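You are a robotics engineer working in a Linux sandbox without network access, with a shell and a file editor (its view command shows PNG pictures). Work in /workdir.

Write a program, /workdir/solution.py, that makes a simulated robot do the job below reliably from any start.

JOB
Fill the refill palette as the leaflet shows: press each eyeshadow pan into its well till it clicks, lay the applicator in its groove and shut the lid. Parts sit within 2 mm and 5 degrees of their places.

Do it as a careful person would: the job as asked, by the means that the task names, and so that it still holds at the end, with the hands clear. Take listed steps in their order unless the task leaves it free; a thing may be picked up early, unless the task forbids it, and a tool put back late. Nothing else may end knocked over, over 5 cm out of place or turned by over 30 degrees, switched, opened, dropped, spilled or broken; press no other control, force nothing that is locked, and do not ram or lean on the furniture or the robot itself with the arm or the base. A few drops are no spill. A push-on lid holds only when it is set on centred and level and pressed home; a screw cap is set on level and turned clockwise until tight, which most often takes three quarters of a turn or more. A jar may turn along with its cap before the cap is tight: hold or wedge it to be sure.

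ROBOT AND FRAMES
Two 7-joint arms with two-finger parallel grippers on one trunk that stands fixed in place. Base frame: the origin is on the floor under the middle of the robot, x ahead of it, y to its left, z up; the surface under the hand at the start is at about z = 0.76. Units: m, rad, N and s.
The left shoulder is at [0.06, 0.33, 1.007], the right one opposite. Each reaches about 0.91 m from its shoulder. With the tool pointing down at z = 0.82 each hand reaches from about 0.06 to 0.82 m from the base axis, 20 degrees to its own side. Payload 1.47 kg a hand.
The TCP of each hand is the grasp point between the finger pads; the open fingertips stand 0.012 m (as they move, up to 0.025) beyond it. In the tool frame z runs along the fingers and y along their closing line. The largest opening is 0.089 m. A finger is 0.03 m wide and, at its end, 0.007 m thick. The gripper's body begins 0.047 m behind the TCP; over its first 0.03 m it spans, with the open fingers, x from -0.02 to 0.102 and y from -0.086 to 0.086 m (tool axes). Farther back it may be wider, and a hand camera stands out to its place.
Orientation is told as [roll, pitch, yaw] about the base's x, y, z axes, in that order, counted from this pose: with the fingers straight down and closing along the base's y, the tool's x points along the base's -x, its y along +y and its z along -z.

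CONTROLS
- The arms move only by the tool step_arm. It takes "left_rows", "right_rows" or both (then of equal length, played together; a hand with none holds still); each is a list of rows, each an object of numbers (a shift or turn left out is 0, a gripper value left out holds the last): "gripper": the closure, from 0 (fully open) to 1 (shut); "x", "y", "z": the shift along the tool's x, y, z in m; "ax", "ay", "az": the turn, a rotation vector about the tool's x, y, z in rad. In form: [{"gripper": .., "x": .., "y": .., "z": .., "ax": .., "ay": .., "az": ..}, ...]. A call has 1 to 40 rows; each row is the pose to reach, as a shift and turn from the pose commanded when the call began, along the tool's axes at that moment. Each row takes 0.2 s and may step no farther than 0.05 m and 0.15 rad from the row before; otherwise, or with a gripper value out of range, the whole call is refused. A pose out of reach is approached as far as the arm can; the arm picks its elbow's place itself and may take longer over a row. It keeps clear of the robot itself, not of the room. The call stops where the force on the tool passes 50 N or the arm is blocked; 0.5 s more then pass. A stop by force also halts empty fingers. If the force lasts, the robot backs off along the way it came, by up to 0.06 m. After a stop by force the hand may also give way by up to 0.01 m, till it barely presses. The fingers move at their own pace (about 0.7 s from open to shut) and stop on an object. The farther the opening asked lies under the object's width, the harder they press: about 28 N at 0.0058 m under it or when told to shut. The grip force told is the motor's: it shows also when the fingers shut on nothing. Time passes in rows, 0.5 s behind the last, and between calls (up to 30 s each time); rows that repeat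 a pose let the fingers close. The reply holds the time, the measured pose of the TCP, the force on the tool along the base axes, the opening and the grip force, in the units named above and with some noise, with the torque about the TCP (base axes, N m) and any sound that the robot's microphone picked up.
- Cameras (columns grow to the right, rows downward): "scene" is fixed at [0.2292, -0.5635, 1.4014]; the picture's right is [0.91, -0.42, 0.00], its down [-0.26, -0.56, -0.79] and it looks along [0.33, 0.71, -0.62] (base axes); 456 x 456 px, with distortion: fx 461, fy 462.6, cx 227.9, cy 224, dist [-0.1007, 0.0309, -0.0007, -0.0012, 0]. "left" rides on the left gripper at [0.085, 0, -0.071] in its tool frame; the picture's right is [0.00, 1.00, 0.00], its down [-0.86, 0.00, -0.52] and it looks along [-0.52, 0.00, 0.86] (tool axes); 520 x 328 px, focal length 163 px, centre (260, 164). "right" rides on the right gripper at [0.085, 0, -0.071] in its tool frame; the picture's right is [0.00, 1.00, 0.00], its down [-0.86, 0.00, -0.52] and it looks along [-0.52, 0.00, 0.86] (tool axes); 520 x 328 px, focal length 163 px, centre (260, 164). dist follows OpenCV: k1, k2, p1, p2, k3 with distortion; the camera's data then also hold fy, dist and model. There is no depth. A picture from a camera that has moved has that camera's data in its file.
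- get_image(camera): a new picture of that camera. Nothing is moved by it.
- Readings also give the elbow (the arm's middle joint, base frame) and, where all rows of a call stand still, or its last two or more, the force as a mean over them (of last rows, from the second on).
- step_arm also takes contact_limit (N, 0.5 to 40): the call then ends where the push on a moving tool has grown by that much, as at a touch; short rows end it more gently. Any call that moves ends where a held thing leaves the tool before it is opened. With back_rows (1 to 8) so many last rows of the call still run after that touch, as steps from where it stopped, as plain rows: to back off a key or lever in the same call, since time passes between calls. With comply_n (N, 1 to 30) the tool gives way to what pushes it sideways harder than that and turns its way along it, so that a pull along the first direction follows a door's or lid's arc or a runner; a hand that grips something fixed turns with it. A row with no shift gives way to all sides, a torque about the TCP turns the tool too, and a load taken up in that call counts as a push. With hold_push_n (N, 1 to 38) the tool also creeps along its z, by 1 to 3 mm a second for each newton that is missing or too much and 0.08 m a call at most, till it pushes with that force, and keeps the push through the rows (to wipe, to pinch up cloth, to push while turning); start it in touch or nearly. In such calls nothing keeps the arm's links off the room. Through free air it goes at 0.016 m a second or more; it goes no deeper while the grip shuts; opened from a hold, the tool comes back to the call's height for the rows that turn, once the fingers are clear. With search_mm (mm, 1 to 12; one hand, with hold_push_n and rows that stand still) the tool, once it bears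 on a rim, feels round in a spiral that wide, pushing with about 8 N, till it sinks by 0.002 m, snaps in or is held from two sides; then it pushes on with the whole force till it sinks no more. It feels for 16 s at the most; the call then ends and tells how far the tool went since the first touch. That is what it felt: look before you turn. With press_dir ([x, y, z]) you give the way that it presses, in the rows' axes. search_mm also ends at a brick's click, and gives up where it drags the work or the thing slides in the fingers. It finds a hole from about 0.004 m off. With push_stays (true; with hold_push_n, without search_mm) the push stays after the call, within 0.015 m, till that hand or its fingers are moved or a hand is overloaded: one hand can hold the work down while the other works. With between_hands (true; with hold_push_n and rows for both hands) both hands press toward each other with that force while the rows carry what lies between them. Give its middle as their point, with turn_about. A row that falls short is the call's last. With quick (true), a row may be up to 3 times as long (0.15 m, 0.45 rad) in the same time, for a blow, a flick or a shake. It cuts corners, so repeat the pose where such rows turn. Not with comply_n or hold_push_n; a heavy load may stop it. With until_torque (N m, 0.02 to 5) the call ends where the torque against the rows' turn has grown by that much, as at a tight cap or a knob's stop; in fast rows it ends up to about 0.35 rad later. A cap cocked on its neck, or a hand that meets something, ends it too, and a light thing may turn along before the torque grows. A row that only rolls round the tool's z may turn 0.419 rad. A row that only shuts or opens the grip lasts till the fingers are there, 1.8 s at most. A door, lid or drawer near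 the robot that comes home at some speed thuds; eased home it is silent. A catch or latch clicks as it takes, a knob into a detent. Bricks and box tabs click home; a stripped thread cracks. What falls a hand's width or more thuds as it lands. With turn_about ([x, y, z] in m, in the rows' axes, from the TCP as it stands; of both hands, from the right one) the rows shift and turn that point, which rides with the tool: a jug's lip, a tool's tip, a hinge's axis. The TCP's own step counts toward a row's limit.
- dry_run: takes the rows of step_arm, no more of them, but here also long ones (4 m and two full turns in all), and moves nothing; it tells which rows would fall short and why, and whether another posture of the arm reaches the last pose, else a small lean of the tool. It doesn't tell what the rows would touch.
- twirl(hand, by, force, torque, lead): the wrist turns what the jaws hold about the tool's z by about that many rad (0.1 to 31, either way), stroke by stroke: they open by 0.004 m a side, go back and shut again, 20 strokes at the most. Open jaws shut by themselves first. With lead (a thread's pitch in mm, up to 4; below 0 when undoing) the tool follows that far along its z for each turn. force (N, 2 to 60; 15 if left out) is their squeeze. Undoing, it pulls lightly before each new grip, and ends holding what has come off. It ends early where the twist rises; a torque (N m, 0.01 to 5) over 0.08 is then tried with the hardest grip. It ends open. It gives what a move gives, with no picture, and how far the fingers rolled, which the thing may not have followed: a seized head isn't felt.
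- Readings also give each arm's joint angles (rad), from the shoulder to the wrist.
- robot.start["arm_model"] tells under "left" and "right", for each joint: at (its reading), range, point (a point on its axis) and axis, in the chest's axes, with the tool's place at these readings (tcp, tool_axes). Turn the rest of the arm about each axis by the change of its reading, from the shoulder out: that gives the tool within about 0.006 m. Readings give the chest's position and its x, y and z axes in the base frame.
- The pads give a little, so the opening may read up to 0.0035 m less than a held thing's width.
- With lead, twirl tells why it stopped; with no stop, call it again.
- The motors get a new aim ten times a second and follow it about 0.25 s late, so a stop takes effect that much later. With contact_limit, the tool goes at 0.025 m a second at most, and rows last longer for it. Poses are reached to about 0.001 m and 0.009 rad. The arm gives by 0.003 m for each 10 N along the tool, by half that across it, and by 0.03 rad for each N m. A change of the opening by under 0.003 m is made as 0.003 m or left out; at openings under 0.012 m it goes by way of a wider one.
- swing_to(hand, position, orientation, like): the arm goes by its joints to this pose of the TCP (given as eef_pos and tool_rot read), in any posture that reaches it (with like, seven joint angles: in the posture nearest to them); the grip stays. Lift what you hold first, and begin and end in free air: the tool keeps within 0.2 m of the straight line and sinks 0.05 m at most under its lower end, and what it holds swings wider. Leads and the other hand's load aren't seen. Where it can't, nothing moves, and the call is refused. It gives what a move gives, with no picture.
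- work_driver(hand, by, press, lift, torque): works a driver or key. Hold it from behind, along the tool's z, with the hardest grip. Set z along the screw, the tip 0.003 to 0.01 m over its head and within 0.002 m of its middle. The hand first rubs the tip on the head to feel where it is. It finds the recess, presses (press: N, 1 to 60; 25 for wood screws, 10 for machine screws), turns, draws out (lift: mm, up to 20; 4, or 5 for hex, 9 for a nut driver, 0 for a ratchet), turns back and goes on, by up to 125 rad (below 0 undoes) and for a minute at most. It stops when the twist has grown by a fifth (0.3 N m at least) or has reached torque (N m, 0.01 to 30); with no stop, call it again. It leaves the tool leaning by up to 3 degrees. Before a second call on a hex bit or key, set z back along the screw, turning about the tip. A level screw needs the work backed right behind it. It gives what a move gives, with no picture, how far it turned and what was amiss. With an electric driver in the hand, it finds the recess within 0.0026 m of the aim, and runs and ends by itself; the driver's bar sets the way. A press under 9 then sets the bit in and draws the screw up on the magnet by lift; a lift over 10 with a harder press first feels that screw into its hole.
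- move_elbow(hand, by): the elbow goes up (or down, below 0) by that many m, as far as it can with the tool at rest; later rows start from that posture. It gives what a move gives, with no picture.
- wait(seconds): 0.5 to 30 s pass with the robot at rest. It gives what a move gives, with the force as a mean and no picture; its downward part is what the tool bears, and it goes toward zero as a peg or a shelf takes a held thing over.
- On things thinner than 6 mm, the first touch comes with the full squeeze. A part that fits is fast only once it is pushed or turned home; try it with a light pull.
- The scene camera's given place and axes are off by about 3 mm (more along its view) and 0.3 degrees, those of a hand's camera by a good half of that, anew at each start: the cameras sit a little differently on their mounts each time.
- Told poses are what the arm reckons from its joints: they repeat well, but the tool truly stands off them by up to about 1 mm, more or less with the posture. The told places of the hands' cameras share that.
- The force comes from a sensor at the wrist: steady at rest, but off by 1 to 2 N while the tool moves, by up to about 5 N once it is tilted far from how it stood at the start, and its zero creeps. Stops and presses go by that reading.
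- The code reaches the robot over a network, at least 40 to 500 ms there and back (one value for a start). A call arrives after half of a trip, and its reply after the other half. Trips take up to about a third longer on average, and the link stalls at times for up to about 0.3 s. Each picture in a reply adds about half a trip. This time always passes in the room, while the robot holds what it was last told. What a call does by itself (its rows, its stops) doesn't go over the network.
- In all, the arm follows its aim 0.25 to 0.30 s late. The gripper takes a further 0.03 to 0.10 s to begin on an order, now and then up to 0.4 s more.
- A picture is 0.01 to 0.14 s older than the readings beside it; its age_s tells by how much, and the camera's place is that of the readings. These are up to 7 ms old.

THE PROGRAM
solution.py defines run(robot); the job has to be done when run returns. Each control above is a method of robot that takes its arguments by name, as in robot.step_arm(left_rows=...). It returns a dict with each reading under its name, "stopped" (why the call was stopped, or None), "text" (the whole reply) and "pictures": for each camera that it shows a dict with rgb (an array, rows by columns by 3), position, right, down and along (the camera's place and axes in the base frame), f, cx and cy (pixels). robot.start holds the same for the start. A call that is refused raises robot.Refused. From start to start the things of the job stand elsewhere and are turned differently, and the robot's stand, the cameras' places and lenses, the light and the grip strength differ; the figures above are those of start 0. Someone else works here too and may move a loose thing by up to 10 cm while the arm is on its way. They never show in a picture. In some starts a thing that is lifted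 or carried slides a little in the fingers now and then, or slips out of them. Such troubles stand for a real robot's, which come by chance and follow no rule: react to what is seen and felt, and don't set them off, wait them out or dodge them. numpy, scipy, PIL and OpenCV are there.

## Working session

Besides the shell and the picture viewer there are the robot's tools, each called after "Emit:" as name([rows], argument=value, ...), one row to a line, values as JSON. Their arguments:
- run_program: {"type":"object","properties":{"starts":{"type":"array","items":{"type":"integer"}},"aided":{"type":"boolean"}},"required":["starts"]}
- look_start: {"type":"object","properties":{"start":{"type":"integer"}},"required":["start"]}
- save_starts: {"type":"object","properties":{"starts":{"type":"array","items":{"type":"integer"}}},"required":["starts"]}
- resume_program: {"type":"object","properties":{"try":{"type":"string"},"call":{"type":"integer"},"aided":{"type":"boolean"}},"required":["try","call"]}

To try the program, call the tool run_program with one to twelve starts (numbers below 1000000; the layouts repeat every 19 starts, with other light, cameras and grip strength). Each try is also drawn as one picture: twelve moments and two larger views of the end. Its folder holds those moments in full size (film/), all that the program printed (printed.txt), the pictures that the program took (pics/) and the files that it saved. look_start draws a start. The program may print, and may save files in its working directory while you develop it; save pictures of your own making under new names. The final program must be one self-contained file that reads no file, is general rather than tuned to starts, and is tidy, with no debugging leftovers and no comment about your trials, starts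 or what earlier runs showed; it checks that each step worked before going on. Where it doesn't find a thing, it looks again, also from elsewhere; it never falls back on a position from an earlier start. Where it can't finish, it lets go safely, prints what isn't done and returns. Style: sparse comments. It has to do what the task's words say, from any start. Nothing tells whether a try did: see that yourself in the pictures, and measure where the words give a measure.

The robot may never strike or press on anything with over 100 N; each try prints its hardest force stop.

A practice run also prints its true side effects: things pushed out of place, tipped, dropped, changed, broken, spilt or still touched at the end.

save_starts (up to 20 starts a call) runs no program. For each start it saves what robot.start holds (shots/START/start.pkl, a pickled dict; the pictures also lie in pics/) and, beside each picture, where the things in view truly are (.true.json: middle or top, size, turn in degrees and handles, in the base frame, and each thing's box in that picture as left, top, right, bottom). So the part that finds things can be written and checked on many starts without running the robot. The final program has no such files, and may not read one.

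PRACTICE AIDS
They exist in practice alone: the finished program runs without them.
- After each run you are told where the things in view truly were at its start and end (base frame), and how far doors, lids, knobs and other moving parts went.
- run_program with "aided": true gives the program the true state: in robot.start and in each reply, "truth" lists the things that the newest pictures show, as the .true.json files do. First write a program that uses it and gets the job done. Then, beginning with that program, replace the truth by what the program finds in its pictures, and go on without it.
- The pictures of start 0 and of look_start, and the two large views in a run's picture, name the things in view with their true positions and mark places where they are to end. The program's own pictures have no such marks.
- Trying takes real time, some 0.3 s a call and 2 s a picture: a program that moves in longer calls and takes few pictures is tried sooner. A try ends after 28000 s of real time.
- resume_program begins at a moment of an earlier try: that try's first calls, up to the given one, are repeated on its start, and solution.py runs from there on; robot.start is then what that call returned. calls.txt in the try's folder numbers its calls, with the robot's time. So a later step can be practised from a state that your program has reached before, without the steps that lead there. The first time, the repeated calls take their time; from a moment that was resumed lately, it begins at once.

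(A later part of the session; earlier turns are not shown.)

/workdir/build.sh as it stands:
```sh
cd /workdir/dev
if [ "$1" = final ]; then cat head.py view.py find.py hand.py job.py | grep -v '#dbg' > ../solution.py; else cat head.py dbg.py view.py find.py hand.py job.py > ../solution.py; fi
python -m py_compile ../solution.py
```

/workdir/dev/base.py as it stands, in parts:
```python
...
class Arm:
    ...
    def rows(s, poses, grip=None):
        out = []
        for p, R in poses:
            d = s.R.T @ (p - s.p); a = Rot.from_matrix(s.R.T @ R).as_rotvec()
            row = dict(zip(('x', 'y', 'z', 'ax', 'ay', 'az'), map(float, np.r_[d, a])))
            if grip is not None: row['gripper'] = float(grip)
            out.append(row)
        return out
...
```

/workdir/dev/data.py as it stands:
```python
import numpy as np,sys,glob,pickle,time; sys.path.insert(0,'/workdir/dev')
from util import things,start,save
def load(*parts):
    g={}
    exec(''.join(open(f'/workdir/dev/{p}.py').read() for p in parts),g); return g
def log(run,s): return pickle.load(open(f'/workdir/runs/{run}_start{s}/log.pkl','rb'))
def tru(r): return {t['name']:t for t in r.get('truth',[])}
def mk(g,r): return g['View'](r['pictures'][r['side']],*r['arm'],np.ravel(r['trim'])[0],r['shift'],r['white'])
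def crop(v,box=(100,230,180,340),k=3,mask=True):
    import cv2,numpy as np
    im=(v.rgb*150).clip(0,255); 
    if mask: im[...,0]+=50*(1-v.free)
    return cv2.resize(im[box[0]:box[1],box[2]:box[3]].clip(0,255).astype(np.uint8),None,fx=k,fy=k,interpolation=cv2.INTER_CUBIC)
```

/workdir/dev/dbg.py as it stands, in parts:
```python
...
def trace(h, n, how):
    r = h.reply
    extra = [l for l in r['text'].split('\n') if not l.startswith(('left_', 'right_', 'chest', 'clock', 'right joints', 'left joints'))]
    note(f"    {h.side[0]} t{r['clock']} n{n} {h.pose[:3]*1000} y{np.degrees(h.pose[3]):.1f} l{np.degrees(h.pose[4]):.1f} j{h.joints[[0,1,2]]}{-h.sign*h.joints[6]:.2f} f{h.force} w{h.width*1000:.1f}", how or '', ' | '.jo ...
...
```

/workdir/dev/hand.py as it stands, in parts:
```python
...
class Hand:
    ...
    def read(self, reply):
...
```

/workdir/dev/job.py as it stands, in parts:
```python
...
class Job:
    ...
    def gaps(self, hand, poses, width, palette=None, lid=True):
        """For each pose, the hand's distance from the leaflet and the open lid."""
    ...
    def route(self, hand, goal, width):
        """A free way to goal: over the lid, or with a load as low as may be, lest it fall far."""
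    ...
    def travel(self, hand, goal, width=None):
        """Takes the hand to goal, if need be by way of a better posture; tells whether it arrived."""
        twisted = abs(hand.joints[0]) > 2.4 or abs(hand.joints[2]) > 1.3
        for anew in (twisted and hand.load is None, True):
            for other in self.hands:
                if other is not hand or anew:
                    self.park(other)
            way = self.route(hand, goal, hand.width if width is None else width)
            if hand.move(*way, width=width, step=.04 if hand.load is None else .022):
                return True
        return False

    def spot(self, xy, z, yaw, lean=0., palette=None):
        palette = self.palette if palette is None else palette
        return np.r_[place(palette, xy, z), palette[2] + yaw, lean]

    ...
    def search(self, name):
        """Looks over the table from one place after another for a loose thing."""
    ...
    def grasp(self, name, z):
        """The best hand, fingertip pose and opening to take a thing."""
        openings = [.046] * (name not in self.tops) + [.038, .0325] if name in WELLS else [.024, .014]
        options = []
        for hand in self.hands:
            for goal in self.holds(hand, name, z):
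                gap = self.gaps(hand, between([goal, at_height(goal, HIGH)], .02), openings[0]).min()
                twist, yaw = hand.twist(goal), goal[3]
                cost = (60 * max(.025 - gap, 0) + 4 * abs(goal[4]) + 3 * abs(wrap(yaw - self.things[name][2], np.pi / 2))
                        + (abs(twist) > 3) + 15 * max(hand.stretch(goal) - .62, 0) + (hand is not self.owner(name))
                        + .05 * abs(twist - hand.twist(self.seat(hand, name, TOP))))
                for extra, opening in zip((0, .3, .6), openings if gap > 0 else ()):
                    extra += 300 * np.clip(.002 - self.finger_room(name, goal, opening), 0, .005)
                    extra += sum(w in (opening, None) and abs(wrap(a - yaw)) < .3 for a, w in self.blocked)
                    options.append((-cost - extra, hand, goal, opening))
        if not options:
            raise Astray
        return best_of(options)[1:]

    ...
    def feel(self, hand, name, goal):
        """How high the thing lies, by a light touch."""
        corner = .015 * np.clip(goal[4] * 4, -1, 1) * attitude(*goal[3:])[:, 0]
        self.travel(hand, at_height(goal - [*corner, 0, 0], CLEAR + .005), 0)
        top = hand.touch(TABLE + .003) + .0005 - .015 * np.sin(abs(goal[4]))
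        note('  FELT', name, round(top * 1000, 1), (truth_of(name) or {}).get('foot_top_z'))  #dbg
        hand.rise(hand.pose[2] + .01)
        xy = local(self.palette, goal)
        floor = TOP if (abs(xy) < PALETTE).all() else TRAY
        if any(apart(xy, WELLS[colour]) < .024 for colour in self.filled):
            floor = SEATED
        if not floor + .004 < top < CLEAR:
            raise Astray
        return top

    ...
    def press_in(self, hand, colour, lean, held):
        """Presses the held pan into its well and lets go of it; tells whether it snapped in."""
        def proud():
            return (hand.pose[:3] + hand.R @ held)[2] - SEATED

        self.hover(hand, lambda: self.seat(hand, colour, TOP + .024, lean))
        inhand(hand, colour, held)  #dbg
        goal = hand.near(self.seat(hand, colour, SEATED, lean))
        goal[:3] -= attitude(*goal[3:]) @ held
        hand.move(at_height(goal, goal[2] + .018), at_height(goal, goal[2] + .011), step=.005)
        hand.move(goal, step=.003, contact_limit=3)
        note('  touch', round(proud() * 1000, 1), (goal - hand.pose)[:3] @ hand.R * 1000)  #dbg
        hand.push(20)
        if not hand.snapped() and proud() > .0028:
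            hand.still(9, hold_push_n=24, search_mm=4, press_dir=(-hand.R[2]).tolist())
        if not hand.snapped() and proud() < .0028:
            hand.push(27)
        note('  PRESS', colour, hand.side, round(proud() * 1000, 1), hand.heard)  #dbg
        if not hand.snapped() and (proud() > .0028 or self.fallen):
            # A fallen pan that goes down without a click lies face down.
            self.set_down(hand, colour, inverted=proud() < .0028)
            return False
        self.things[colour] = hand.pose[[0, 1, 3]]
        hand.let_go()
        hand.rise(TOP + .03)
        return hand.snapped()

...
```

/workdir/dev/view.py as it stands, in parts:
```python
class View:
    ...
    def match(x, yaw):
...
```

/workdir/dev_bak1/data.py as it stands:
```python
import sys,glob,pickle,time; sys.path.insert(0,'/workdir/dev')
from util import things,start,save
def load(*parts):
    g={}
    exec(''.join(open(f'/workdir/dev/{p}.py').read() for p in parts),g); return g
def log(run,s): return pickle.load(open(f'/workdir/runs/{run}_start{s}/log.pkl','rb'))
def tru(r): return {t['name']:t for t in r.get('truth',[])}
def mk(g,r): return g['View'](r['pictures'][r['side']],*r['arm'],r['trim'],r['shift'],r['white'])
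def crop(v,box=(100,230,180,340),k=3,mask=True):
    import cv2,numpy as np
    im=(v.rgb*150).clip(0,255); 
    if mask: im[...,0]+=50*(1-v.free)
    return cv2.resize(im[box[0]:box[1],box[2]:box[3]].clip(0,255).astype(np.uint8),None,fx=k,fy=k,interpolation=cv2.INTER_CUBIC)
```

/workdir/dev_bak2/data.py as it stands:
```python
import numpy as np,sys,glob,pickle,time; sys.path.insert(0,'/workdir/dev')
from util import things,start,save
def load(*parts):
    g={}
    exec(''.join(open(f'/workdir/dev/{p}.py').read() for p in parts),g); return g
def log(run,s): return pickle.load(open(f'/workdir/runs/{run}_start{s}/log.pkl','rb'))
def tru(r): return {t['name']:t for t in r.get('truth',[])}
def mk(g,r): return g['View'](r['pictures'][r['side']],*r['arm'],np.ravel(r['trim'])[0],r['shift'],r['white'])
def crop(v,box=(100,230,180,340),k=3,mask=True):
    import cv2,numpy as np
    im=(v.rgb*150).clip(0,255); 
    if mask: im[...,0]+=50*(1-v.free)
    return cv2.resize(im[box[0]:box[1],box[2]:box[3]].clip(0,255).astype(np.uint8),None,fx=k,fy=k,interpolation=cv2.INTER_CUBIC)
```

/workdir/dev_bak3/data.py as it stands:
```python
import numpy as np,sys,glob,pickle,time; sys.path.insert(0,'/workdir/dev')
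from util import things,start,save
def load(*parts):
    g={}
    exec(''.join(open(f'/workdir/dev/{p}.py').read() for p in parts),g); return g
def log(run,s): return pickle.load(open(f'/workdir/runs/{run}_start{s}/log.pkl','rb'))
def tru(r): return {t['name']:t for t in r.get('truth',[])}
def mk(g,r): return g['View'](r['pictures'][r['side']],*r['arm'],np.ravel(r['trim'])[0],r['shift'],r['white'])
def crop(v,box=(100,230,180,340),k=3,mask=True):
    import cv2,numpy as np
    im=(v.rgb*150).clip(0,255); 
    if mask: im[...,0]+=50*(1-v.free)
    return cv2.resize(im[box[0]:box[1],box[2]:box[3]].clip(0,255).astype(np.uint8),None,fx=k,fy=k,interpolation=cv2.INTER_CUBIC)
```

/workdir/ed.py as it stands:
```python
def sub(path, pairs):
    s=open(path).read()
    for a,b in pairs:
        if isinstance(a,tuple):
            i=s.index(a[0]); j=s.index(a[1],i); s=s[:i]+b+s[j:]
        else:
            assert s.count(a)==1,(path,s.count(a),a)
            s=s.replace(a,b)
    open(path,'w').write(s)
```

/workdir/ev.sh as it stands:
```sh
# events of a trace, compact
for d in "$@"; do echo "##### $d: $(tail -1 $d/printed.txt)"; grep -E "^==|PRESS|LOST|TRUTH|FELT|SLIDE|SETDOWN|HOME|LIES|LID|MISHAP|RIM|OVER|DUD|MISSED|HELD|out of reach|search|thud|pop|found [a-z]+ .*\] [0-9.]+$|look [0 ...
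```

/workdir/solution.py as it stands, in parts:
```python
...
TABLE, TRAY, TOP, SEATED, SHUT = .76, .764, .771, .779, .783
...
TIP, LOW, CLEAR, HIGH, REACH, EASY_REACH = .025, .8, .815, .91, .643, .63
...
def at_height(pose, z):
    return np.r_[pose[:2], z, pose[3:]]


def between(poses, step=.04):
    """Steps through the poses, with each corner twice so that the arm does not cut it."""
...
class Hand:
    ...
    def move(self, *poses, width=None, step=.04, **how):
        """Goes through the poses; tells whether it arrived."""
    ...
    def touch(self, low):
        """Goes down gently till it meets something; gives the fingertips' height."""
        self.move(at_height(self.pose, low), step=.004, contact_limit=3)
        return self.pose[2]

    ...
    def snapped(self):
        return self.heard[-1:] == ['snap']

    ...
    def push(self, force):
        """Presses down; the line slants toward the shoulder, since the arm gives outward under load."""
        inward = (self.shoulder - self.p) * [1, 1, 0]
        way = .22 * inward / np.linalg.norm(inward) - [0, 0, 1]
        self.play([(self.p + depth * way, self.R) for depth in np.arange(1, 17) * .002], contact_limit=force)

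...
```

```bash
cd /workdir && sed -i 's/s\/found \[a-z\]+ \\\[\[^\]\]\*\\\] err\/e\//s\/found [a-z]+ \\[[^]]*\\] err\/e\//' ev.sh && sh ev.sh runs/019_start53 | sed -E 's/^ ([a-z]+) above#[0-9]+ e \[[^]]*\] [0-9.]+ HELD/\1/; s/ OVER//g' | cut -c1-1100; sh ev.sh runs/019_start55 | sed -E 's/^ ([a-z]+) above#[0-9]+ e \[[^]]*\] [0-9.]+ HELD/\1/; s/ OVER//g' | cut -c1-1300; grep -n "50 N\|force on the tool passed\|blocked" runs/019_start53/trace.txt | cut -c1-330
```

```text
##### runs/019_start53: All pans and the applicator are in, and the lid is shut.
cream MISHAP behind LOST search#8 T-cream[0.458,0.009,0.766] -48.0 0 e [-3.4 -0.5 -2.] 0.738 over#9 e [-0.2 -0.4 -2.] [1.08,0.94,0.52] FELT 874.6 [0.76,0.773] DUD search#10 e [-18.5 10.8 28.] 0.428 over#11 e [-1.3 1.2 -2.] [1.04,0.89,0.49] FELT 772.7 [0.76,0.773] HELD SETDOWN 771.9 False False over#13 T-cream[0.345,0.199,0.766] -90.0 0 e [1.1 0.2 0.] [1.08,0.92,0.5] FELT 772.8 [0.76,0.773] RIM 0.2 1.0 0 above#14 e [1. -0. 0.7] 0.7 HELD <search_mm> PRESS left 4.0 [] SETDOWN 769.7 False False over#17 T-cream[0.345,0.201,0.766] -180.0 0 e [0.8 -0.1 0.] [1.09,0.93,0.44] FELT 772.6 [0.76,0.773] RIM 0.16 1.0 0 above#18 e [1.4 0.1 0.9] 0.58 HELD <search_mm> PRESS left -1.2 snap PAL [0.552,-0.044,0.765] 43.0 0 T-cream[0.476,-0.071,0.773] 133.0 0 
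yellow MISHAP flip SETDOWN 767.9 True False T-yellow[0.345,0.199,0.775] -179.0 77 T-yellow[0.345,0.199,0.77] -180.0 167 LOST search#26 T-yellow[0.345,0.199,0.766] -180.0 180 e [-4.6 -1.2 0.] 0.812 over#27 e [0.9 -0.2 0.] [1.11,0.93,0.47] FELT 772.7 [0.76,0.773] RIM 0.9 0.97 180 HELD SETDOWN 766.8 True False T-yellow[0.346,0.199,0.775] 92.0 102 T-yellow[0.346,0.2,0.77] -90.0 13 over#31 T-yellow[0.346,0.199,0.766] -90.0 0 e [1.6 0.4 0.] [1.12,0.94,0.47] FELT 772.9 [0.76,0.773] RIM 0.15 1.0 0 above#32 e [1. 0.1 1.] 0.9 HELD <search_mm> PRESS left 0.0 snap 
orange MISHAP side SETDOWN 767.0 False False T-orange[0.345,-0.199,0.775] 90.0 77 LOST search#39 e [5.5 -0.9 0.] 0.756 over#40 e [-1.5 0.1 0.] [0.13,0.37,0.98] FELT 787.9 [0.76,0.788] HELD LOST search#42 e [6.5 -0.5 4.] 0.767 over#43 e [-1.6 -0.5 -6.] [0.09,0.37,0.95] FELT 788.0 [0.76,0.788] HELD SETDOWN 779.3 False True T-orange[0.345,-0.198,0.773] -90.0 14 over#46 T-orange[0.344,-0.2,0.766] -90.0 0 e [-1.1 -0.8 0.] [1.12,0.93,0.44] FELT 773.0 [0.76,0.773] RIM 0.14 1.0 0 above#47 e [0.1 -0.2 0.1] 0.85 HELD <search_mm> PRESS right 3.3 [] SETDOWN 766.8 False False over#50 PAL [0.553,-0.041,0.765] 43.0 0 T-orange[0.346,-0.199,0.766] 90.0 0 e [-0.2 -0.8 0.] [1.11,0.93,0.44] FELT 773.0 [0.76,0.773] RIM 0.11 1.0 0 above#51 e [-0.4 0.1 -0.1] 0.8 HELD PRESS right -0.0 snap 
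red MISHAP edge LOST search#57 T-red[0.599,-0.131,0.766] -136.0 180 e [-0.9 -2.8 -4.] 0.860 over#58 e [-0.8 -1.3 -4.] [1.09,0.86,0.45] FELT 773.1 [0.76,0.773] RIM 0.93 1.0 180 HELD SETDOWN 766.8 True False T-red[0.346,-0.198,0.775] 0.0 102 T-red[0.345,-0.198,0.77] 0.0 13 over#62 T-red[0.345,-0.197,0.766] 0.0 0 e [-1.2 -1.1 0.] [1.15,0.97,0.56] FELT 773.1 [0.76,0.773] RIM 0.09 1.0 0 above#63 e [0.3 -0.5 -0.1] 0.91 HELD PRESS right -0.5 snap 
pink MISHAP wells LOST search#69 T-pink[0.504,-0.07,0.783] -48.0 31 e [-0.1 5.1 8.] 0.591 over#70 e [2.2 -5.4 -2.] [0.94,0.79,0.58] FELT 793.9 [0.77,0.796] T-pink[0.505,-0.074,0.782] -50.0 24 HELD LOST search#72 T-pink[0.34,-0.259,0.766] 64.0 0 e [-1.8 -0.7 -4.] 0.521 over#73 e [-1.6 -1.4 -4.] [0.87,0.76,0.33] FELT 772.8 [0.76,0.773] RIM 0.15 1.0 0 above#74 e [-0.6 -1.1 0.8] 0.66 HELD PRESS right 2.0 snap 
green MISHAP fling LOST search#80 T-green[0.402,-0.282,0.766] 153.0 0 e [-0.9 -3.5 -3.] 0.813 over#81 e [-2.6 -1.4 -3.] [1.09,0.87,0.44] FELT 772.8 [0.76,0.773] RIM -0.03 1.0 0 above#82 e [-0. -1.4 0.1] 0.89 HELD PRESS right -0.0 snap 
teal MISHAP blind SETDOWN 767.3 True False T-teal[0.345,0.201,0.775] 180.0 77 T-teal[0.345,0.201,0.769] 180.0 167 over#90 e [0.1 -0.8 1.] [1.06,0.89,0.46] FELT 772.7 [0.76,0.773] RIM 0.74 0.99 180 above#91 e [2.3 -0.6 -0.6] 0.37 HELD PRESS left 0.2 [] SETDOWN 766.8 True False T-teal[0.345,0.199,0.775] 90.0 102 T-teal[0.345,0.2,0.769] -90.0 13 over#96 e [0.9 0.6 0.] [1.13,0.92,0.43] FELT 772.7 [0.76,0.773] RIM 0.2 1.0 0 above#97 e [2. 0.4 0.] 0.89 HELD LOST search#99 T-teal[0.538,-0.095,0.777] -148.0 0 e [4.8 -2.3 -2.] 0.846 over#100 e [-0.8 -2.7 -2.] [1.15,0.81,0.34] FELT 783.9 [0.771,0.784] HELD SETDOWN 765.3 False False over#102 T-teal[0.345,-0.198,0.766] -90.0 0 e [-0.2 -1.2 0.] [1.09,0.9,0.39] FELT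 773.2 [0.76,0.773] RIM 0.28 1.0 0 above#103 e [0.6 0.3 -0.1] 0.84 HELD PRESS right -0.4 snap T-teal[0.523,-0.078,0.773] -47.0 0 
blue MISHAP rim LOST search#109 T-blue[0.433,-0.265,0.766] -39.0 180 e [-0.7 -2.4 -1.] 0.812 over#110 e [-1. 1.1 -1.] [1.12,0.89,0.44] FELT 773.0 [0.76,0.773] RIM 0.96 1.0 180 HELD SETDOWN 767.6 True False T-blue[0.345,-0.199,0.775] 89.0 102 T-blue[0.345,-0.199,0.77] -90.0 13 over#114 T-blue[0.345,-0.197,0.766] -90.0 0 e [-1.6 -2.2 0.] [1.15,0.92,0.45] FELT 772.9 [0.76,0.773] RIM 0.38 1.0 0 above#115 e [0. -0.3 -0.7] 0.92 HELD PRESS right -0.2 snap 
purple MISHAP wells LOST search#121 T-purple[0.572,-0.023,0.777] -144.0 8 e [3.3 -4.6 -6.] 0.850 over#122 e [-0.8 -2.8 4.] [1.04,0.66,0.36] FELT 784.2 [0.768,0.785] T-purple[0.574,-0.027,0.776] -140.0 11 HELD SETDOWN 771.3 False False over#124 T-purple[0.346,-0.196,0.766] 0.0 0 e [-2.3 -2.7 0.] [1.03,0.8,0.37] FELT 773.0 [0.76,0.773] RIM 0.35 1.0 0 above#125 e [0.4 -0.3 -0.5] 0.76 HELD PRESS right 0.2 snap 
brown MISHAP fling LOST search#131 T-brown[0.494,0.203,0.766] -93.0 0 e [-2.1 -1.2 3.] 0.901 over#132 e [0.1 -0.5 -7.] [1.13,0.94,0.6] FELT 772.9 [0.76,0.773] RIM -0.32 1.0 0 above#133 e [1.4 -0.1 0.4] 0.9 HELD PRESS left 2.7 snap 
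applicator MISHAP fling LOST search#139 TRUTH eyeshadow applicator [0.545,0.206,0.775] -> [0.496,0.208,0.764] -92.0 0 e [-5.5 -4.5 0.] 0.479 above#140 e [-1.4 -14.1 -0.8] 0.58 FELT 768.5 [0.76,0.769] above#141 e [-0.6 -2. 0.3] 0.56 MISSED 7.4 above#142 e [-0.7 -14.2 0.9] 0.56 FELT 768.6 [0.76,0.769] above#143 e [-0.1 -2.3 0.3] 0.57 HELD TRUTH eyeshadow applicator [0.574,-0.081,0.798] -> [0.57,-0.081,0.77] -138.0 0 e [-1. -2. 3.6] 0.57 LIES 0.1 -0.2 
 lid LID 0.794 ['click']
##### runs/019_start55: Stopped: the pink pan could not be put in. Not done: pink pan, green pan, teal pan, blue pan, purple pan, brown pan, applicator, lid.
cream MISHAP flip SETDOWN 767.3 True False T-cream[0.348,-0.199,0.775] -180.0 77 T-cream[0.35,-0.199,0.771] 180.0 167 LOST search#10 T-cream[0.35,-0.201,0.766] -179.0 180 e [-5. -1.5 -1.] 0.815 over#11 e [-1. -0.5 -1.] [1.05,0.82,0.37] FELT 772.9 [0.76,0.773] RIM 1.11 0.99 180 HELD SETDOWN 766.6 True False T-cream[0.348,-0.198,0.775] -180.0 103 T-cream[0.348,-0.199,0.771] -179.0 13 over#15 T-cream[0.348,-0.201,0.766] -180.0 0 e [-0.5 -0. 0.] [0.99,0.79,0.35] FELT 772.6 [0.76,0.773] RIM 0.15 1.0 0 above#16 e [-0.3 1.2 1.7] 0.41 HELD PRESS right -0.1 snap 
yellow MISHAP side SETDOWN 767.1 False False T-yellow[0.348,0.199,0.775] 90.0 77 LOST search#23 e [5.7 -0.3 0.] 0.738 over#24 e [-1.3 -0.8 0.] [0.11,0.34,0.93] FELT 787.7 [0.76,0.788] HELD LOST search#26 T-yellow[0.352,0.195,0.774] 36.0 90 e [3.9 -0.8 -6.] 0.688 over#27 e [-4.1 2.2 -16.] [0.12,0.39,0.92] FELT 787.7 [0.76,0.788] T-yellow[0.351,0.199,0.774] -73.0 90 HELD SETDOWN 778.8 False True over#30 T-yellow[0.348,0.199,0.766] -89.0 0 e [-1.6 0.3 -1.] [1.11,0.94,0.47] FELT 772.7 [0.76,0.773] RIM 0.09 1.0 0 above#31 e [-0.8 -1.5 -0.1] 0.85 HELD PRESS left 0.1 snap 
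orange MISHAP edge LOST search#37 T-orange[0.592,0.167,0.766] -158.0 180 e [-3.2 -1.6 -2.] 0.901 over#38 e [-0.7 -1.2 -2.] [1.1,0.86,0.41] FELT 772.8 [0.76,0.773] RIM 0.97 1.0 180 HELD SETDOWN 767.7 True False T-orange[0.347,0.2,0.775] 0.0 102 T-orange[0.348,0.199,0.77] 0.0 13 over#42 T-orange[0.348,0.199,0.766] 0.0 0 e [-2.1 0.6 0.] [1.11,0.91,0.46] FELT 772.5 [0.76,0.773] RIM 0.06 1.0 0 above#43 e [-1.3 -1.4 -0.7] 0.89 HELD <search_mm> PRESS left 0.0 snap 
red MISHAP wells LOST search#49 T-red[0.508,0.021,0.777] -56.0 0 e [2.4 1.5 6.] 0.861 over#50 e [-1.9 1.9 -4.] [1.11,0.91,0.52] FELT 783.8 [0.771,0.784] HELD SETDOWN 764.4 False False over#52 T-red[0.349,0.204,0.766] 90.0 0 e [-1.3 -1.6 0.] [1.16,0.98,0.57] FELT 772.9 [0.76,0.773] RIM 0.06 1.0 0 above#53 e [-1.1 -1.5 -0.7] 0.83 HELD PRESS left -0.3 snap 
pink MISHAP fling LOST search#59 T-pink[0.456,-0.07,0.774] -134.0 90 e [2.8 -2.3 24.] 0.540 over#60 e [-0.7 0.9 34.] [0.15,0.3,0.79] FELT 798.3 [0.76,0.788] MISSED -0.3 DUD search#61 search#62 search#63 e [2.8 -2.1 44.] 0.332 over#64 e [-0.7 1.1 34.] [0.14,0.28,0.81] FELT 798.3 [0.76,0.788] MISSED 0.5 DUD search#65 search#66 search#67 search#68 search#69 search#70 search#71 e [2.8 -0.4 44.] 0.171 over#72 e [-1.2 2.1 44.] [0.15,0.27,0.77] FELT 800.0 [0.76,0.788] MISSED -0.2 DUD search#73 search#74 search#75 search#76 search#77 search#78 search#79 e [90.1 96.4 -6.] 0.162 over#80 e [89.3 98.9 -6.] [0.18,0.16,0.37] FELT 779.1 [0.76,0.788] DUD search#81 search#82 search#83 e [68.6 102.8 -26.] 0.303 over#84 e [89.1 99.3 44.] [0.16,0.15,0.33] FELT 779.0 [0.76,0.788] DUD search#85 search#86 search#87 search#88 e [67.1 102.6 -26.] 0.294 over#89 e [90. 96.5 4.] [0.16,0.15,0.25] FELT 779.1 [0.76,0.788] DUD search#90 search#91 search#92 search#93 e [124.1 109.6 -26.] 0.276 over#94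 e [124.5 110.9 -16.] [0.16,0.14,0.36] FELT 779.2 [0.76,0.788] DUD search#95 search#96 search#97 search#98 e [69.5 103.9 -26.] 0.299 over#99 e [88.5 97.4 44.] [0.16,0.16,0.33] FELT 778.9 [0.76,0.788] DUD search#100 search#101 search#102 search#103 e [68.8 103.2 -26.] 0.293 over#104 e [89.3 98.2 44.] [0.15,0.14,0.34]
57:    l t96.8 n10 [477.5 -10.5 880.2] y135.0 l-19.9 j[0.5 0.1 0.2]0.14 f[-1.5  0.7  3.1] w0.0  stops so far: 1, the hardest at 57 N | stopped in row 10 (left hand): the force on the tool passed its limit at 57 N (the readings are from after the stop); the commanded pose is now the measured one
59:    l t105.0 n18 [480.4 -16.2 878.8] y134.6 l-21.9 j[0.4 0.1 0.2]0.12 f[ 0.  -0.4  3.3] w0.0  stops so far: 2, the hardest at 57 N | stopped in row 18 (left hand): the force on the tool passed its limit at 55 N (the readings are from after the stop); the commanded pose is now the measured one
```

```bash
cd /workdir && f=runs/019_start55/trace.txt; n=$(grep -n "look 24 over" $f | cut -d: -f1); sed -n "$((n)),$((n+16))p" $f | cut -c1-210; echo; n=$(grep -n "look 60 over" $f | cut -d: -f1); sed -n "$((n)),$((n+14))p" $f | cut -c1-170; echo; f=runs/019_start53/trace.txt; n=$(grep -n "PRESS cream" $f | head -1| cut -d: -f1); sed -n "$((n-12)),$((n))p" $f | cut -c1-330; n=$(grep -n "PRESS orange" $f | head -1| cut -d: -f1); sed -n "$((n-9)),$((n))p" $f | cut -c1-330
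```

```text
  look 24 over yellow side -1.2
  found yellow [345.7 201.2  90. ] err [-1.3 -0.8  0. ] OVER [np.float64(0.11), np.float64(0.34), np.float64(0.93)]
    l t281.5 n25 [346.3 201.3 820.3] y270.1 l0.2 j[-0.7 -0.8  1.2]-1.34 f[0.  0.1 0.1] w0.0  
    l t284.3 n16 [347.2 200.7 787.2] y270.1 l0.2 j[-0.8 -0.7  1.3]-1.31 f[0.  0.5 0.2] w0.0 {'contact_limit': 3} stopped in row 11 (left hand): the force on the tool changed by as much as was asked; the command
  FELT yellow 787.7 [0.76, 0.788]
    l t285.7 n3 [347.  201.  797.1] y270.1 l0.2 j[-0.8 -0.7  1.3]-1.32 f[-0.4  0.2 -0.1] w0.0  
    l t286.9 n2 [344.3 201.8 812.3] y270.0 l-0.1 j[-0.7 -0.8  1.2]-1.34 f[0.  0.2 0. ] w45.6  
    l t288.2 n3 [346.4 201.4 795.5] y270.0 l-0.1 j[-0.8 -0.7  1.3]-1.33 f[-0.4 -0.1  0.1] w45.6  
    l t290.0 n5 [346.2 200.9 779.8] y270.0 l-0.1 j[-0.8 -0.7  1.4]-1.32 f[0.  0.1 0. ] w45.6 {'contact_limit': 3} 
    l t291.3 n1 [346.3 200.9 780. ] y270.0 l-0.1 j[-0.8 -0.7  1.4]-1.32 f[0.  0.  0.3] w27.9  
  look 25 gripped yellow side -1.2
  HELD yellow [ 0.4 -0.  -7.7]
    l t293.2 n5 [346.6 201.5 814.2] y270.0 l-0.1 j[-0.7 -0.8  1.2]-1.34 f[ 0.1  0.1 -0.3] w27.9  
  ROUTE 0.8 0
    l t296.1 n24 [347.1 200.7 814.4] y191.9 l-0.0 j[-0.5 -0.5  1. ]-0.16 f[-0.1  0.4 -0.1] w0.0  stopped in row 12 (left hand): the held thing left the tool; the commanded pose is now the measured one
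  LOST yellow
    l t302.2 n27 [330.3 201.  927.1] y28.4 l4.8 j[ 0.2 -0.7  0.3]2.28 f[ 0.1 -0.1  0.2] w49.6  

  look 60 over pink side 1.3
  found pink [455.3 -69.1  80. ] err [-0.7  0.9 34. ] OVER [np.float64(0.15), np.float64(0.3), np.float64(0.79)]
    r t712.7 n15 [458.1 -54.6 820. ] y-100.0 l-17.2 j[ 0.6  0.1 -0. ]-1.25 f[-0.2 -0.4  0.3] w0.0  
    r t714.7 n16 [458.5 -55.1 802.2] y-100.1 l-17.2 j[ 0.6  0.2 -0. ]-1.29 f[-0.6 -1.1  0.5] w0.0 {'contact_limit': 3} stopped in row 7 (right hand): the force on the too
  FELT pink 798.3 [0.76, 0.788]
    r t716.0 n3 [458.3 -55.  812.5] y-100.0 l-17.2 j[ 0.6  0.1 -0. ]-1.26 f[-0.3 -0.3  0.1] w0.0  
    r t721.3 n22 [455.5 -69.5 822.8] y-10.3 l-0.3 j[0.5 0.2 0. ]-2.38 f[-0.2 -0.3  0.4] w45.6  
    r t722.6 n3 [454.6 -68.7 805.8] y-9.8 l-0.0 j[0.5 0.2 0. ]-2.38 f[-0.2 -0.3  0.3] w45.6  
    r t724.3 n5 [455.4 -68.1 790. ] y-9.8 l-0.0 j[0.5 0.2 0. ]-2.38 f[-0.1 -0.3  0.4] w45.6 {'contact_limit': 3} 
    r t725.6 n1 [455.4 -68.1 790. ] y-9.8 l-0.0 j[0.5 0.2 0. ]-2.38 f[-0.1 -0.2  0.2] w0.0  
    r t727.3 n3 [455.4 -68.1 790. ] y-9.8 l-0.0 j[0.5 0.2 0. ]-2.38 f[-0.2 -0.3  0.3] w45.9  
  MISSED pink -0.3
    r t728.9 n4 [455.1 -68.  818.3] y-9.8 l-0.0 j[0.5 0.2 0. ]-2.38 f[-0.4 -0.1  0.3] w45.9  
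  DUD pink
    r t730.4 n4 [435.3 -68.9 930.3] y0.1 l5.5 j[ 0.6 -0.1  0.1]-2.48 f[-0.3 -0.6  0.4] w49.3  

  HELD cream [ 0.  -0.  -6.1]
  ROUTE 0.815 2
    l t177.7 n34 [474.8 -86.2 793.6] y134.8 l0.2 j[0.2 0.7 0.8]-0.35 f[-0.2  0.2 -0.5] w28.0  stops so far: 2, the hardest at 57 N
    l t178.7 n1 [475.9 -86.7 795.3] y134.8 l0.2 j[0.2 0.7 0.8]-0.35 f[-0.3  0.1  0. ] w28.0  stops so far: 2, the hardest at 57 N
  look 16 hover side 0.3
  found palette [551.4 -55.9  44.1] err [ 1.4 -1.9  0.1] 727 662 0.93 -0.2
  INHAND cream [-1.2  0.1  2.9] tilt 1
    l t180.9 n5 [475.6 -84.9 783.8] y133.9 l-0.0 j[0.2 0.7 0.8]-0.34 f[-0.1 -0.1  0.2] w28.0  stops so far: 2, the hardest at 57 N
    l t182.3 n5 [476.7 -84.  780. ] y133.9 l0.2 j[0.2 0.7 0.7]-0.34 f[-0.7  0.5  0.5] w28.0 {'contact_limit': 3} stops so far: 2, the hardest at 57 N | stopped in row 3 (left hand): the force on the tool changed by as much as was asked; the commanded pose now lies on the row's line, as far along as the tool got
  touch 7.1 [-0.2  0.9  7.1]
    l t185.1 n16 [475.7 -84.1 777.1] y133.9 l-0.1 j[0.2 0.7 0.7]-0.35 f[-2.4  2.4  8.7] w28.0 {'contact_limit': 20} stops so far: 2, the hardest at 57 N | stopped in row 10 (left hand): the force on the tool changed by as much as was asked; the commanded pose now lies on the row's line, as far along as the tool got
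    l t202.4 n9 [475.8 -83.  776.9] y133.4 l-0.7 j[0.2 0.7 0.7]-0.33 f[2.7 0.2 8. ] w28.0 {'hold_push_n': 24, 'search_mm': 4, 'press_dir': [-0.0019999986666669337, 0.0019999946666709335, 0.9999960000053335]} the left tool went since the first touch: [-0.0001, 0.0011, -0.0001] | stops so far: 2, the hardest at 57 N
  PRESS cream left 4.0 []
    r t620.6 n24 [531.8 -22.4 793.7] y-226.8 l-0.0 j[0.  0.6 0.6]1.68 f[-0.1 -0.2 -0.4] w28.0  stops so far: 2, the hardest at 57 N
  look 49 hover side 0.6
  found palette [551.8 -46.4  43. ] err [-0.2 -1.4 -0. ] 741 603 0.9 1.3
  INHAND orange [-0.2 -1.1 -0.2] tilt 1
    r t622.9 n5 [530.8 -23.3 785.1] y-227.4 l0.1 j[0.  0.6 0.6]1.70 f[ 0.  -0.4  0. ] w28.0  stops so far: 2, the hardest at 57 N
    r t624.4 n5 [530.4 -22.8 780.7] y-226.8 l-0.0 j[0.  0.6 0.6]1.69 f[ 0.3 -0.2  0.6] w28.0 {'contact_limit': 3} stops so far: 2, the hardest at 57 N | stopped in row 4 (right hand): the force on the tool changed by as much as was asked; the commanded pose now lies on the row's line, as far along as the tool got
  touch 7.3 [0.5 0.4 7.3]
    r t627.0 n16 [529.7 -18.9 779. ] y-226.5 l0.8 j[0.  0.6 0.6]1.68 f[0.1 0.2 2.5] w28.0 {'contact_limit': 20} stops so far: 2, the hardest at 57 N | stopped in row 9 (right hand): the force on the tool changed by as much as was asked; the commanded pose now lies on the row's line, as far along as the tool got
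    r t644.1 n9 [531.9 -18.1 776.7] y-230.2 l0.1 j[0.1 0.6 0.6]1.73 f[-2.7 -5.5  7.8] w28.0 {'hold_push_n': 24, 'search_mm': 4, 'press_dir': [0.013999542671148515, 0.0159977494345813, 0.9997740168748273]} the right tool went since the first touch: [0.0021, 0.0009, -0.0024] | stops so far: 2, the hardest at 57 N
  PRESS orange right 3.3 []
```

```bash
cd /workdir && cat > t10.py <<'E'
import re,sys,glob,numpy as np
num=lambda s:np.array([float(x) for x in re.findall(r'-?\d+\.?\d*(?:e-?\d+)?',s)])
tot=0; rows=[]
for d in sys.argv[1:]:
    L=open(d+'/trace.txt').read().split('\n')
    for i,l in enumerate(L):
        if l.startswith('  touch'):
            tot+=1
            ih=next((x for x in L[i-1:i-6:-1] if 'INHAND' in x),None); pal=next(x for x in L[i::-1] if 'found palette' in x)
            j=next((k for k in range(i,min(i+8,len(L))) if 'PRESS' in L[k]),None)
            if j is None: continue
            t=num(l)[0]; sp=any('search_mm' in x for x in L[i:j])
            P=[num(re.search(r'\[.*?\] y\S+',x)[0]) for x in L[i-1:j] if re.match(r'\s+[lr] t',x)]
            yaw=np.radians(P[0][3]); X=np.array([-np.cos(yaw),-np.sin(yaw)]); Y=np.array([-np.sin(yaw),np.cos(yaw)])
            e=num(pal.split('err')[1])[:2] if 'None' not in pal else np.zeros(2); h=num(ih)[:3] if ih else np.zeros(3)
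            mv=[np.round([(p-P[0])[:2]@X,(p-P[0])[:2]@Y,p[2]-P[0][2]+t],1).tolist() for p in P[1:]]
            rows.append([e@X+h[0],e@Y+h[1],t-h[2],sp])
            if sp or 'snap' not in L[j] or t-h[2]>5.5: print(d[5:].replace('_start',':'),L[j][8:],'touch',t,'inz',h[2],'err',np.round([e@X+h[0],e@Y+h[1]],1),'SP'*sp,mv)
R=np.array(rows); print(tot,'err mean',R[:,:2].mean(0).round(2),'sd',R[:,:2].std(0).round(2),'touch hist',np.histogram(R[:,2],np.arange(-1,10))[0],'spirals',R[:,3].sum())
E
python t10.py runs/01[5689]_*
```

```text
015:45 purple right -2.7 [] touch 0.0 inz -8.8 err [3.8 0.4]  [[0.3, 0.4, -2.7], [0.2, 0.5, -2.7]]
015:45 brown left 1.5 [] touch 3.9 inz 0.0 err [ 0.3 -0. ]  [[-0.5, 0.5, 1.5], [-0.5, 0.4, 1.5]]
015:47 purple left 1.2 ['heard: snap'] touch 4.5 inz -1.1 err [0.3 0.2]  [[-0.1, 0.2, 1.2]]
015:47 brown left -0.5 ['heard: snap'] touch 3.7 inz -0.6 err [-0.2  0. ] SP [[-0.1, 0.0, 3.0], [0.0, 1.5, -0.5]]
015:48 red left -0.1 ['heard: snap'] touch 3.6 inz -0.6 err [1.1 0.1] SP [[0.2, -0.0, 3.1], [-0.4, 0.4, -0.1]]
015:52 cream right -0.2 [] touch 0.8 inz -4.9 err [2.8 0.7]  [[0.3, -0.3, 0.5], [-0.5, 0.2, -0.2]]
016:52 blue right -2.2 ['snap'] touch 3.6 inz -0.1 err [-0.7 -0.3] SP [[0.1, 0.0, 3.1], [8.6, 7.2, 0.7], [8.6, 7.5, -2.2]]
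016:53 yellow left 0.2 ['snap'] touch 3.8 inz -0.3 err [1.1 0.3] SP [[-0.3, -0.3, 3.2], [0.3, -0.3, 0.2]]
016:54 cream right -0.2 ['snap'] touch 4.5 inz 0.2 err [-0.5  1.9] SP [[0.4, -0.3, 4.0], [0.3, -1.0, -0.2]]
016:54 orange right 0.1 ['snap'] touch 3.9 inz -0.3 err [0.4 0.2] SP [[0.0, 0.0, 3.8], [-0.5, -0.8, 0.1]]
016:54 purple left -0.3 ['snap'] touch 3.8 inz -0.8 err [0.7 1.2] SP [[-0.2, 0.1, 3.6], [0.0, -1.0, -0.3]]
016:55 green right 0.4 [] touch 1.6 inz 1.9 err [0.2 0.4]  [[-0.1, -0.4, 1.5], [0.2, -0.4, 0.4]]
018:53 cream right -0.1 [] touch 5.0 inz -0.3 err [0.8 1.6] SP [[-0.3, -0.1, 5.0], [-6.3, 2.9, -0.1], [-6.2, 2.9, -0.1]]
018:53 cream right -0.3 [] touch 5.0 inz 0.5 err [0.1 0.7] SP [[-0.3, -0.4, 5.0], [5.3, -6.9, -0.1], [5.5, -6.6, -0.3]]
018:53 cream right -0.5 [] touch 5.4 inz 0.3 err [1.6 0.7] SP [[-0.1, -0.4, 5.2], [2.4, -10.6, -0.2], [3.6, -9.8, -0.5]]
018:53 cream right -0.6 [] touch 5.1 inz -0.1 err [0.7 0.7] SP [[0.2, -0.2, 3.5], [-11.7, -3.5, -0.3], [-11.4, -3.7, -0.6]]
018:53 cream right -1.9 [] touch 5.0 inz -0.2 err [0.1 0.8] SP [[-0.2, -0.8, 2.9], [0.7, 0.4, -1.4], [0.4, 1.0, -1.9]]
018:53 cream right -0.2 ['snap'] touch 4.7 inz 0.2 err [1.4 0.4] SP [[-0.1, -0.3, 4.4], [-4.4, 1.8, -0.2]]
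019:53 cream left 4.0 [] touch 7.1 inz 2.9 err [1.1 0.4] SP [[-0.6, 0.8, 4.2], [-1.3, -0.0, 4.0]]
019:53 cream left -1.2 ['snap'] touch 3.4 inz -0.3 err [0.5 0.9] SP [[0.2, 0.1, 3.4], [-2.8, -9.3, 1.1], [-3.4, -9.2, -1.2]]
019:53 yellow left 0.0 ['snap'] touch 4.1 inz -0.6 err [1.4 0.6] SP [[0.1, 0.3, 3.7], [-0.5, 0.6, -0.0]]
019:53 orange right 3.3 [] touch 7.3 inz -0.2 err [0.7 0. ] SP [[-3.3, -2.2, 5.6], [-2.4, -4.3, 3.3]]
019:53 teal left 0.2 [] touch 5.1 inz 0.8 err [-1.  -0.3]  [[-0.7, 0.3, 0.3], [-0.7, 0.3, 0.2]]
019:55 orange left 0.0 ['snap'] touch 3.9 inz -0.2 err [ 0.4 -0.5] SP [[-0.1, 0.3, 3.4], [0.1, 0.5, 0.0]]
127 err mean [0.26 0.19] sd [0.76 0.67] touch hist [ 1 10 47  9 29 22  7  0  1  1] spirals 18.0
```

```bash
cd /workdir && python - <<'E'
import sys,glob,os; sys.path.insert(0,'dev')
from data import *
for d in sorted(glob.glob('runs/0*')):
    if not os.path.exists(d+'/log.pkl'): continue
    try: L=pickle.load(open(d+'/log.pkl','rb'))
    except Exception as e: continue
    last={}; ev=[]
    for k,x in enumerate(L):
        tag,r=x[0],x[1]
        for t in r.get('truth',[]) if isinstance(r,dict) else []:
            n=t['name']
            if 'centre' not in t or 'lid' in n or 'lanyard' in n: continue
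            o=last.get(n)
            if o and np.linalg.norm(np.subtract(o[0]['centre'],t['centre'])[:2])>.015 and abs(o[0]['centre'][2]-t['centre'][2])<.0005 and 'filled' in r and n.split()[0] not in r['filled'] and t['centre'][2] not in (.773,.766,.772,.767,.774):
                ev.append(f"{n.replace(' eyeshadow pan','')} {np.round(np.subtract(t['centre'],o[0]['centre'])[:2]*1000)} d{t.get('yaw',0)-o[0].get('yaw',0):.0f} looks {o[1]}-{k} {tag} t{r.get('clock')}")
            last[n]=t,k
    print(d[5:],len(L),ev[:4])
E
```

```text
004_start3 7 []
005_start11 30 []
006_start11 35 []
007_start11 55 []
008_start11 55 []
009_start19 4 []
009_start20 4 []
009_start21 4 []
009_start22 4 []
009_start23 4 []
009_start24 4 []
009_start25 4 []
009_start26 4 []
009_start27 4 []
009_start28 4 []
010_start30 26 []
011_start30 62 ['refill palette [-16.   9.] d-1 looks 36-37 hover tNone', 'blue [-16.   9.] d-1 looks 37-38 hover tNone']
012_start31 15 ['refill palette [-51.   0.] d1 looks 6-7 slid tNone']
012_start32 68 []
014_start31 73 ['refill palette [-50.   1.] d1 looks 6-7 slid tNone', 'orange [-43.  -5.] d-2 looks 19-20 above orange tNone', 'refill palette [25.  1.] d0 looks 64-65 slid tNone']
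014_start41 67 ['refill palette [-60.  -1.] d-1 looks 6-7 slid tNone', 'refill palette [32.  1.] d0 looks 58-59 slid tNone']
014_start42 8 []
014_start43 8 []
014_start45 7 []
014_start46 68 ['refill palette [-31.   1.] d0 looks 6-7 slid tNone', 'purple [15. 82.] d-7 looks 48-49 above purple tNone']
015_start42 81 ['refill palette [-150.   -1.] d0 looks 6-7 slid tNone', 'refill palette [124.   1.] d1 looks 72-73 slid tNone']
015_start43 75 ['refill palette [-41.   0.] d0 looks 6-7 slid tNone']
015_start45 86 ['refill palette [-59.  -2.] d0 looks 8-9 slid tNone', 'refill palette [34. -2.] d0 looks 75-76 slid tNone', 'refill palette [-28.  -2.] d0 looks 77-78 slid tNone']
015_start47 67 ['refill palette [-49.  -1.] d-1 looks 6-7 slid tNone', 'refill palette [25. -1.] d0 looks 58-59 slid tNone']
015_start48 69 ['refill palette [-60.   1.] d0 looks 6-7 slid tNone', 'refill palette [35. -1.] d1 looks 58-59 slid tNone']
015_start52 67 ['refill palette [-71.  -1.] d0 looks 6-7 slid tNone', 'refill palette [44. -1.] d0 looks 58-59 slid tNone']
016_start45 60 ['refill palette [-59.  -2.] d0 looks 8-9 slid tNone']
016_start52 58 ['refill palette [-71.   0.] d0 looks 6-7 slid tNone', 'refill palette [44. -1.] d0 looks 48-49 slid tNone']
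016_start53 69 []
016_start54 54 []
016_start55 67 []
016_start56 35 []
017_start0 0 []
018_start53 87 ['perfume roller cap [  6. -25.] d-9 looks 82-82 search orange tNone']
018_start55 33 []
019_start53 151 []
019_start55 185 []
```

```bash
cd /workdir && python - <<'E'
from ed import sub
sub('dev/job.py',[
(("        corner = .015","        top = hand.touch(TABLE + .003) + .0005"),"        self.travel(hand, at_height(goal, CLEAR + .005), 0)\n"),
("openings if gap > 0 else ()","openings if gap > .002 else ()"),
("        if not hand.snapped() and proud() < .0028:\n            hand.push(27)\n","        if not hand.snapped() and proud() < .0048:\n            hand.push(27)\n"),
(("            way = self.route(hand, goal, hand.width if","        return False\n\n    def spot("),'''            way = self.route(hand, goal, opening)
            tight = self.gaps(hand, between(way[-2:], .02), opening).min() < .006
            arrived = hand.move(*way[:-1] if tight else way, width=width, step=.04 if hand.load is None else .022)
            if arrived and tight:
                arrived = hand.move(way[-1], step=.01, contact_limit=6)
            if arrived or 'force' in (hand.stopped or ''):
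                return arrived
'''),
("        twisted = abs(hand.joints[0])","        opening = hand.width if width is None else width\n        twisted = abs(hand.joints[0])"),
])
E
sh build.sh && cat dev/x3.py >> solution.py && python -m py_compile solution.py; python - <<'E'
import sys; sys.path.insert(0,'/workdir/dev')
from data import *
r=log('019',53)[9][1]; print(r.keys(), r.get('stopped'))
E
grep -oh "stopped in row [0-9]* ([a-z]* hand): [a-z ]*" /workdir/runs/01*/trace.txt | sed 's/.*hand): //' | sort | uniq -c
```

```text
dict_keys(['stopped', 'text', 'taken', 'truth', 'pictures', 'arm', 'side', 'trim', 'shift', 'white', 'filled', 'pal', 'load', 'leaflet']) None
     16 it sank and bears again
    550 the force on the tool changed by as much as was asked
      2 the force on the tool passed its limit at 
     11 the held thing left the tool
```

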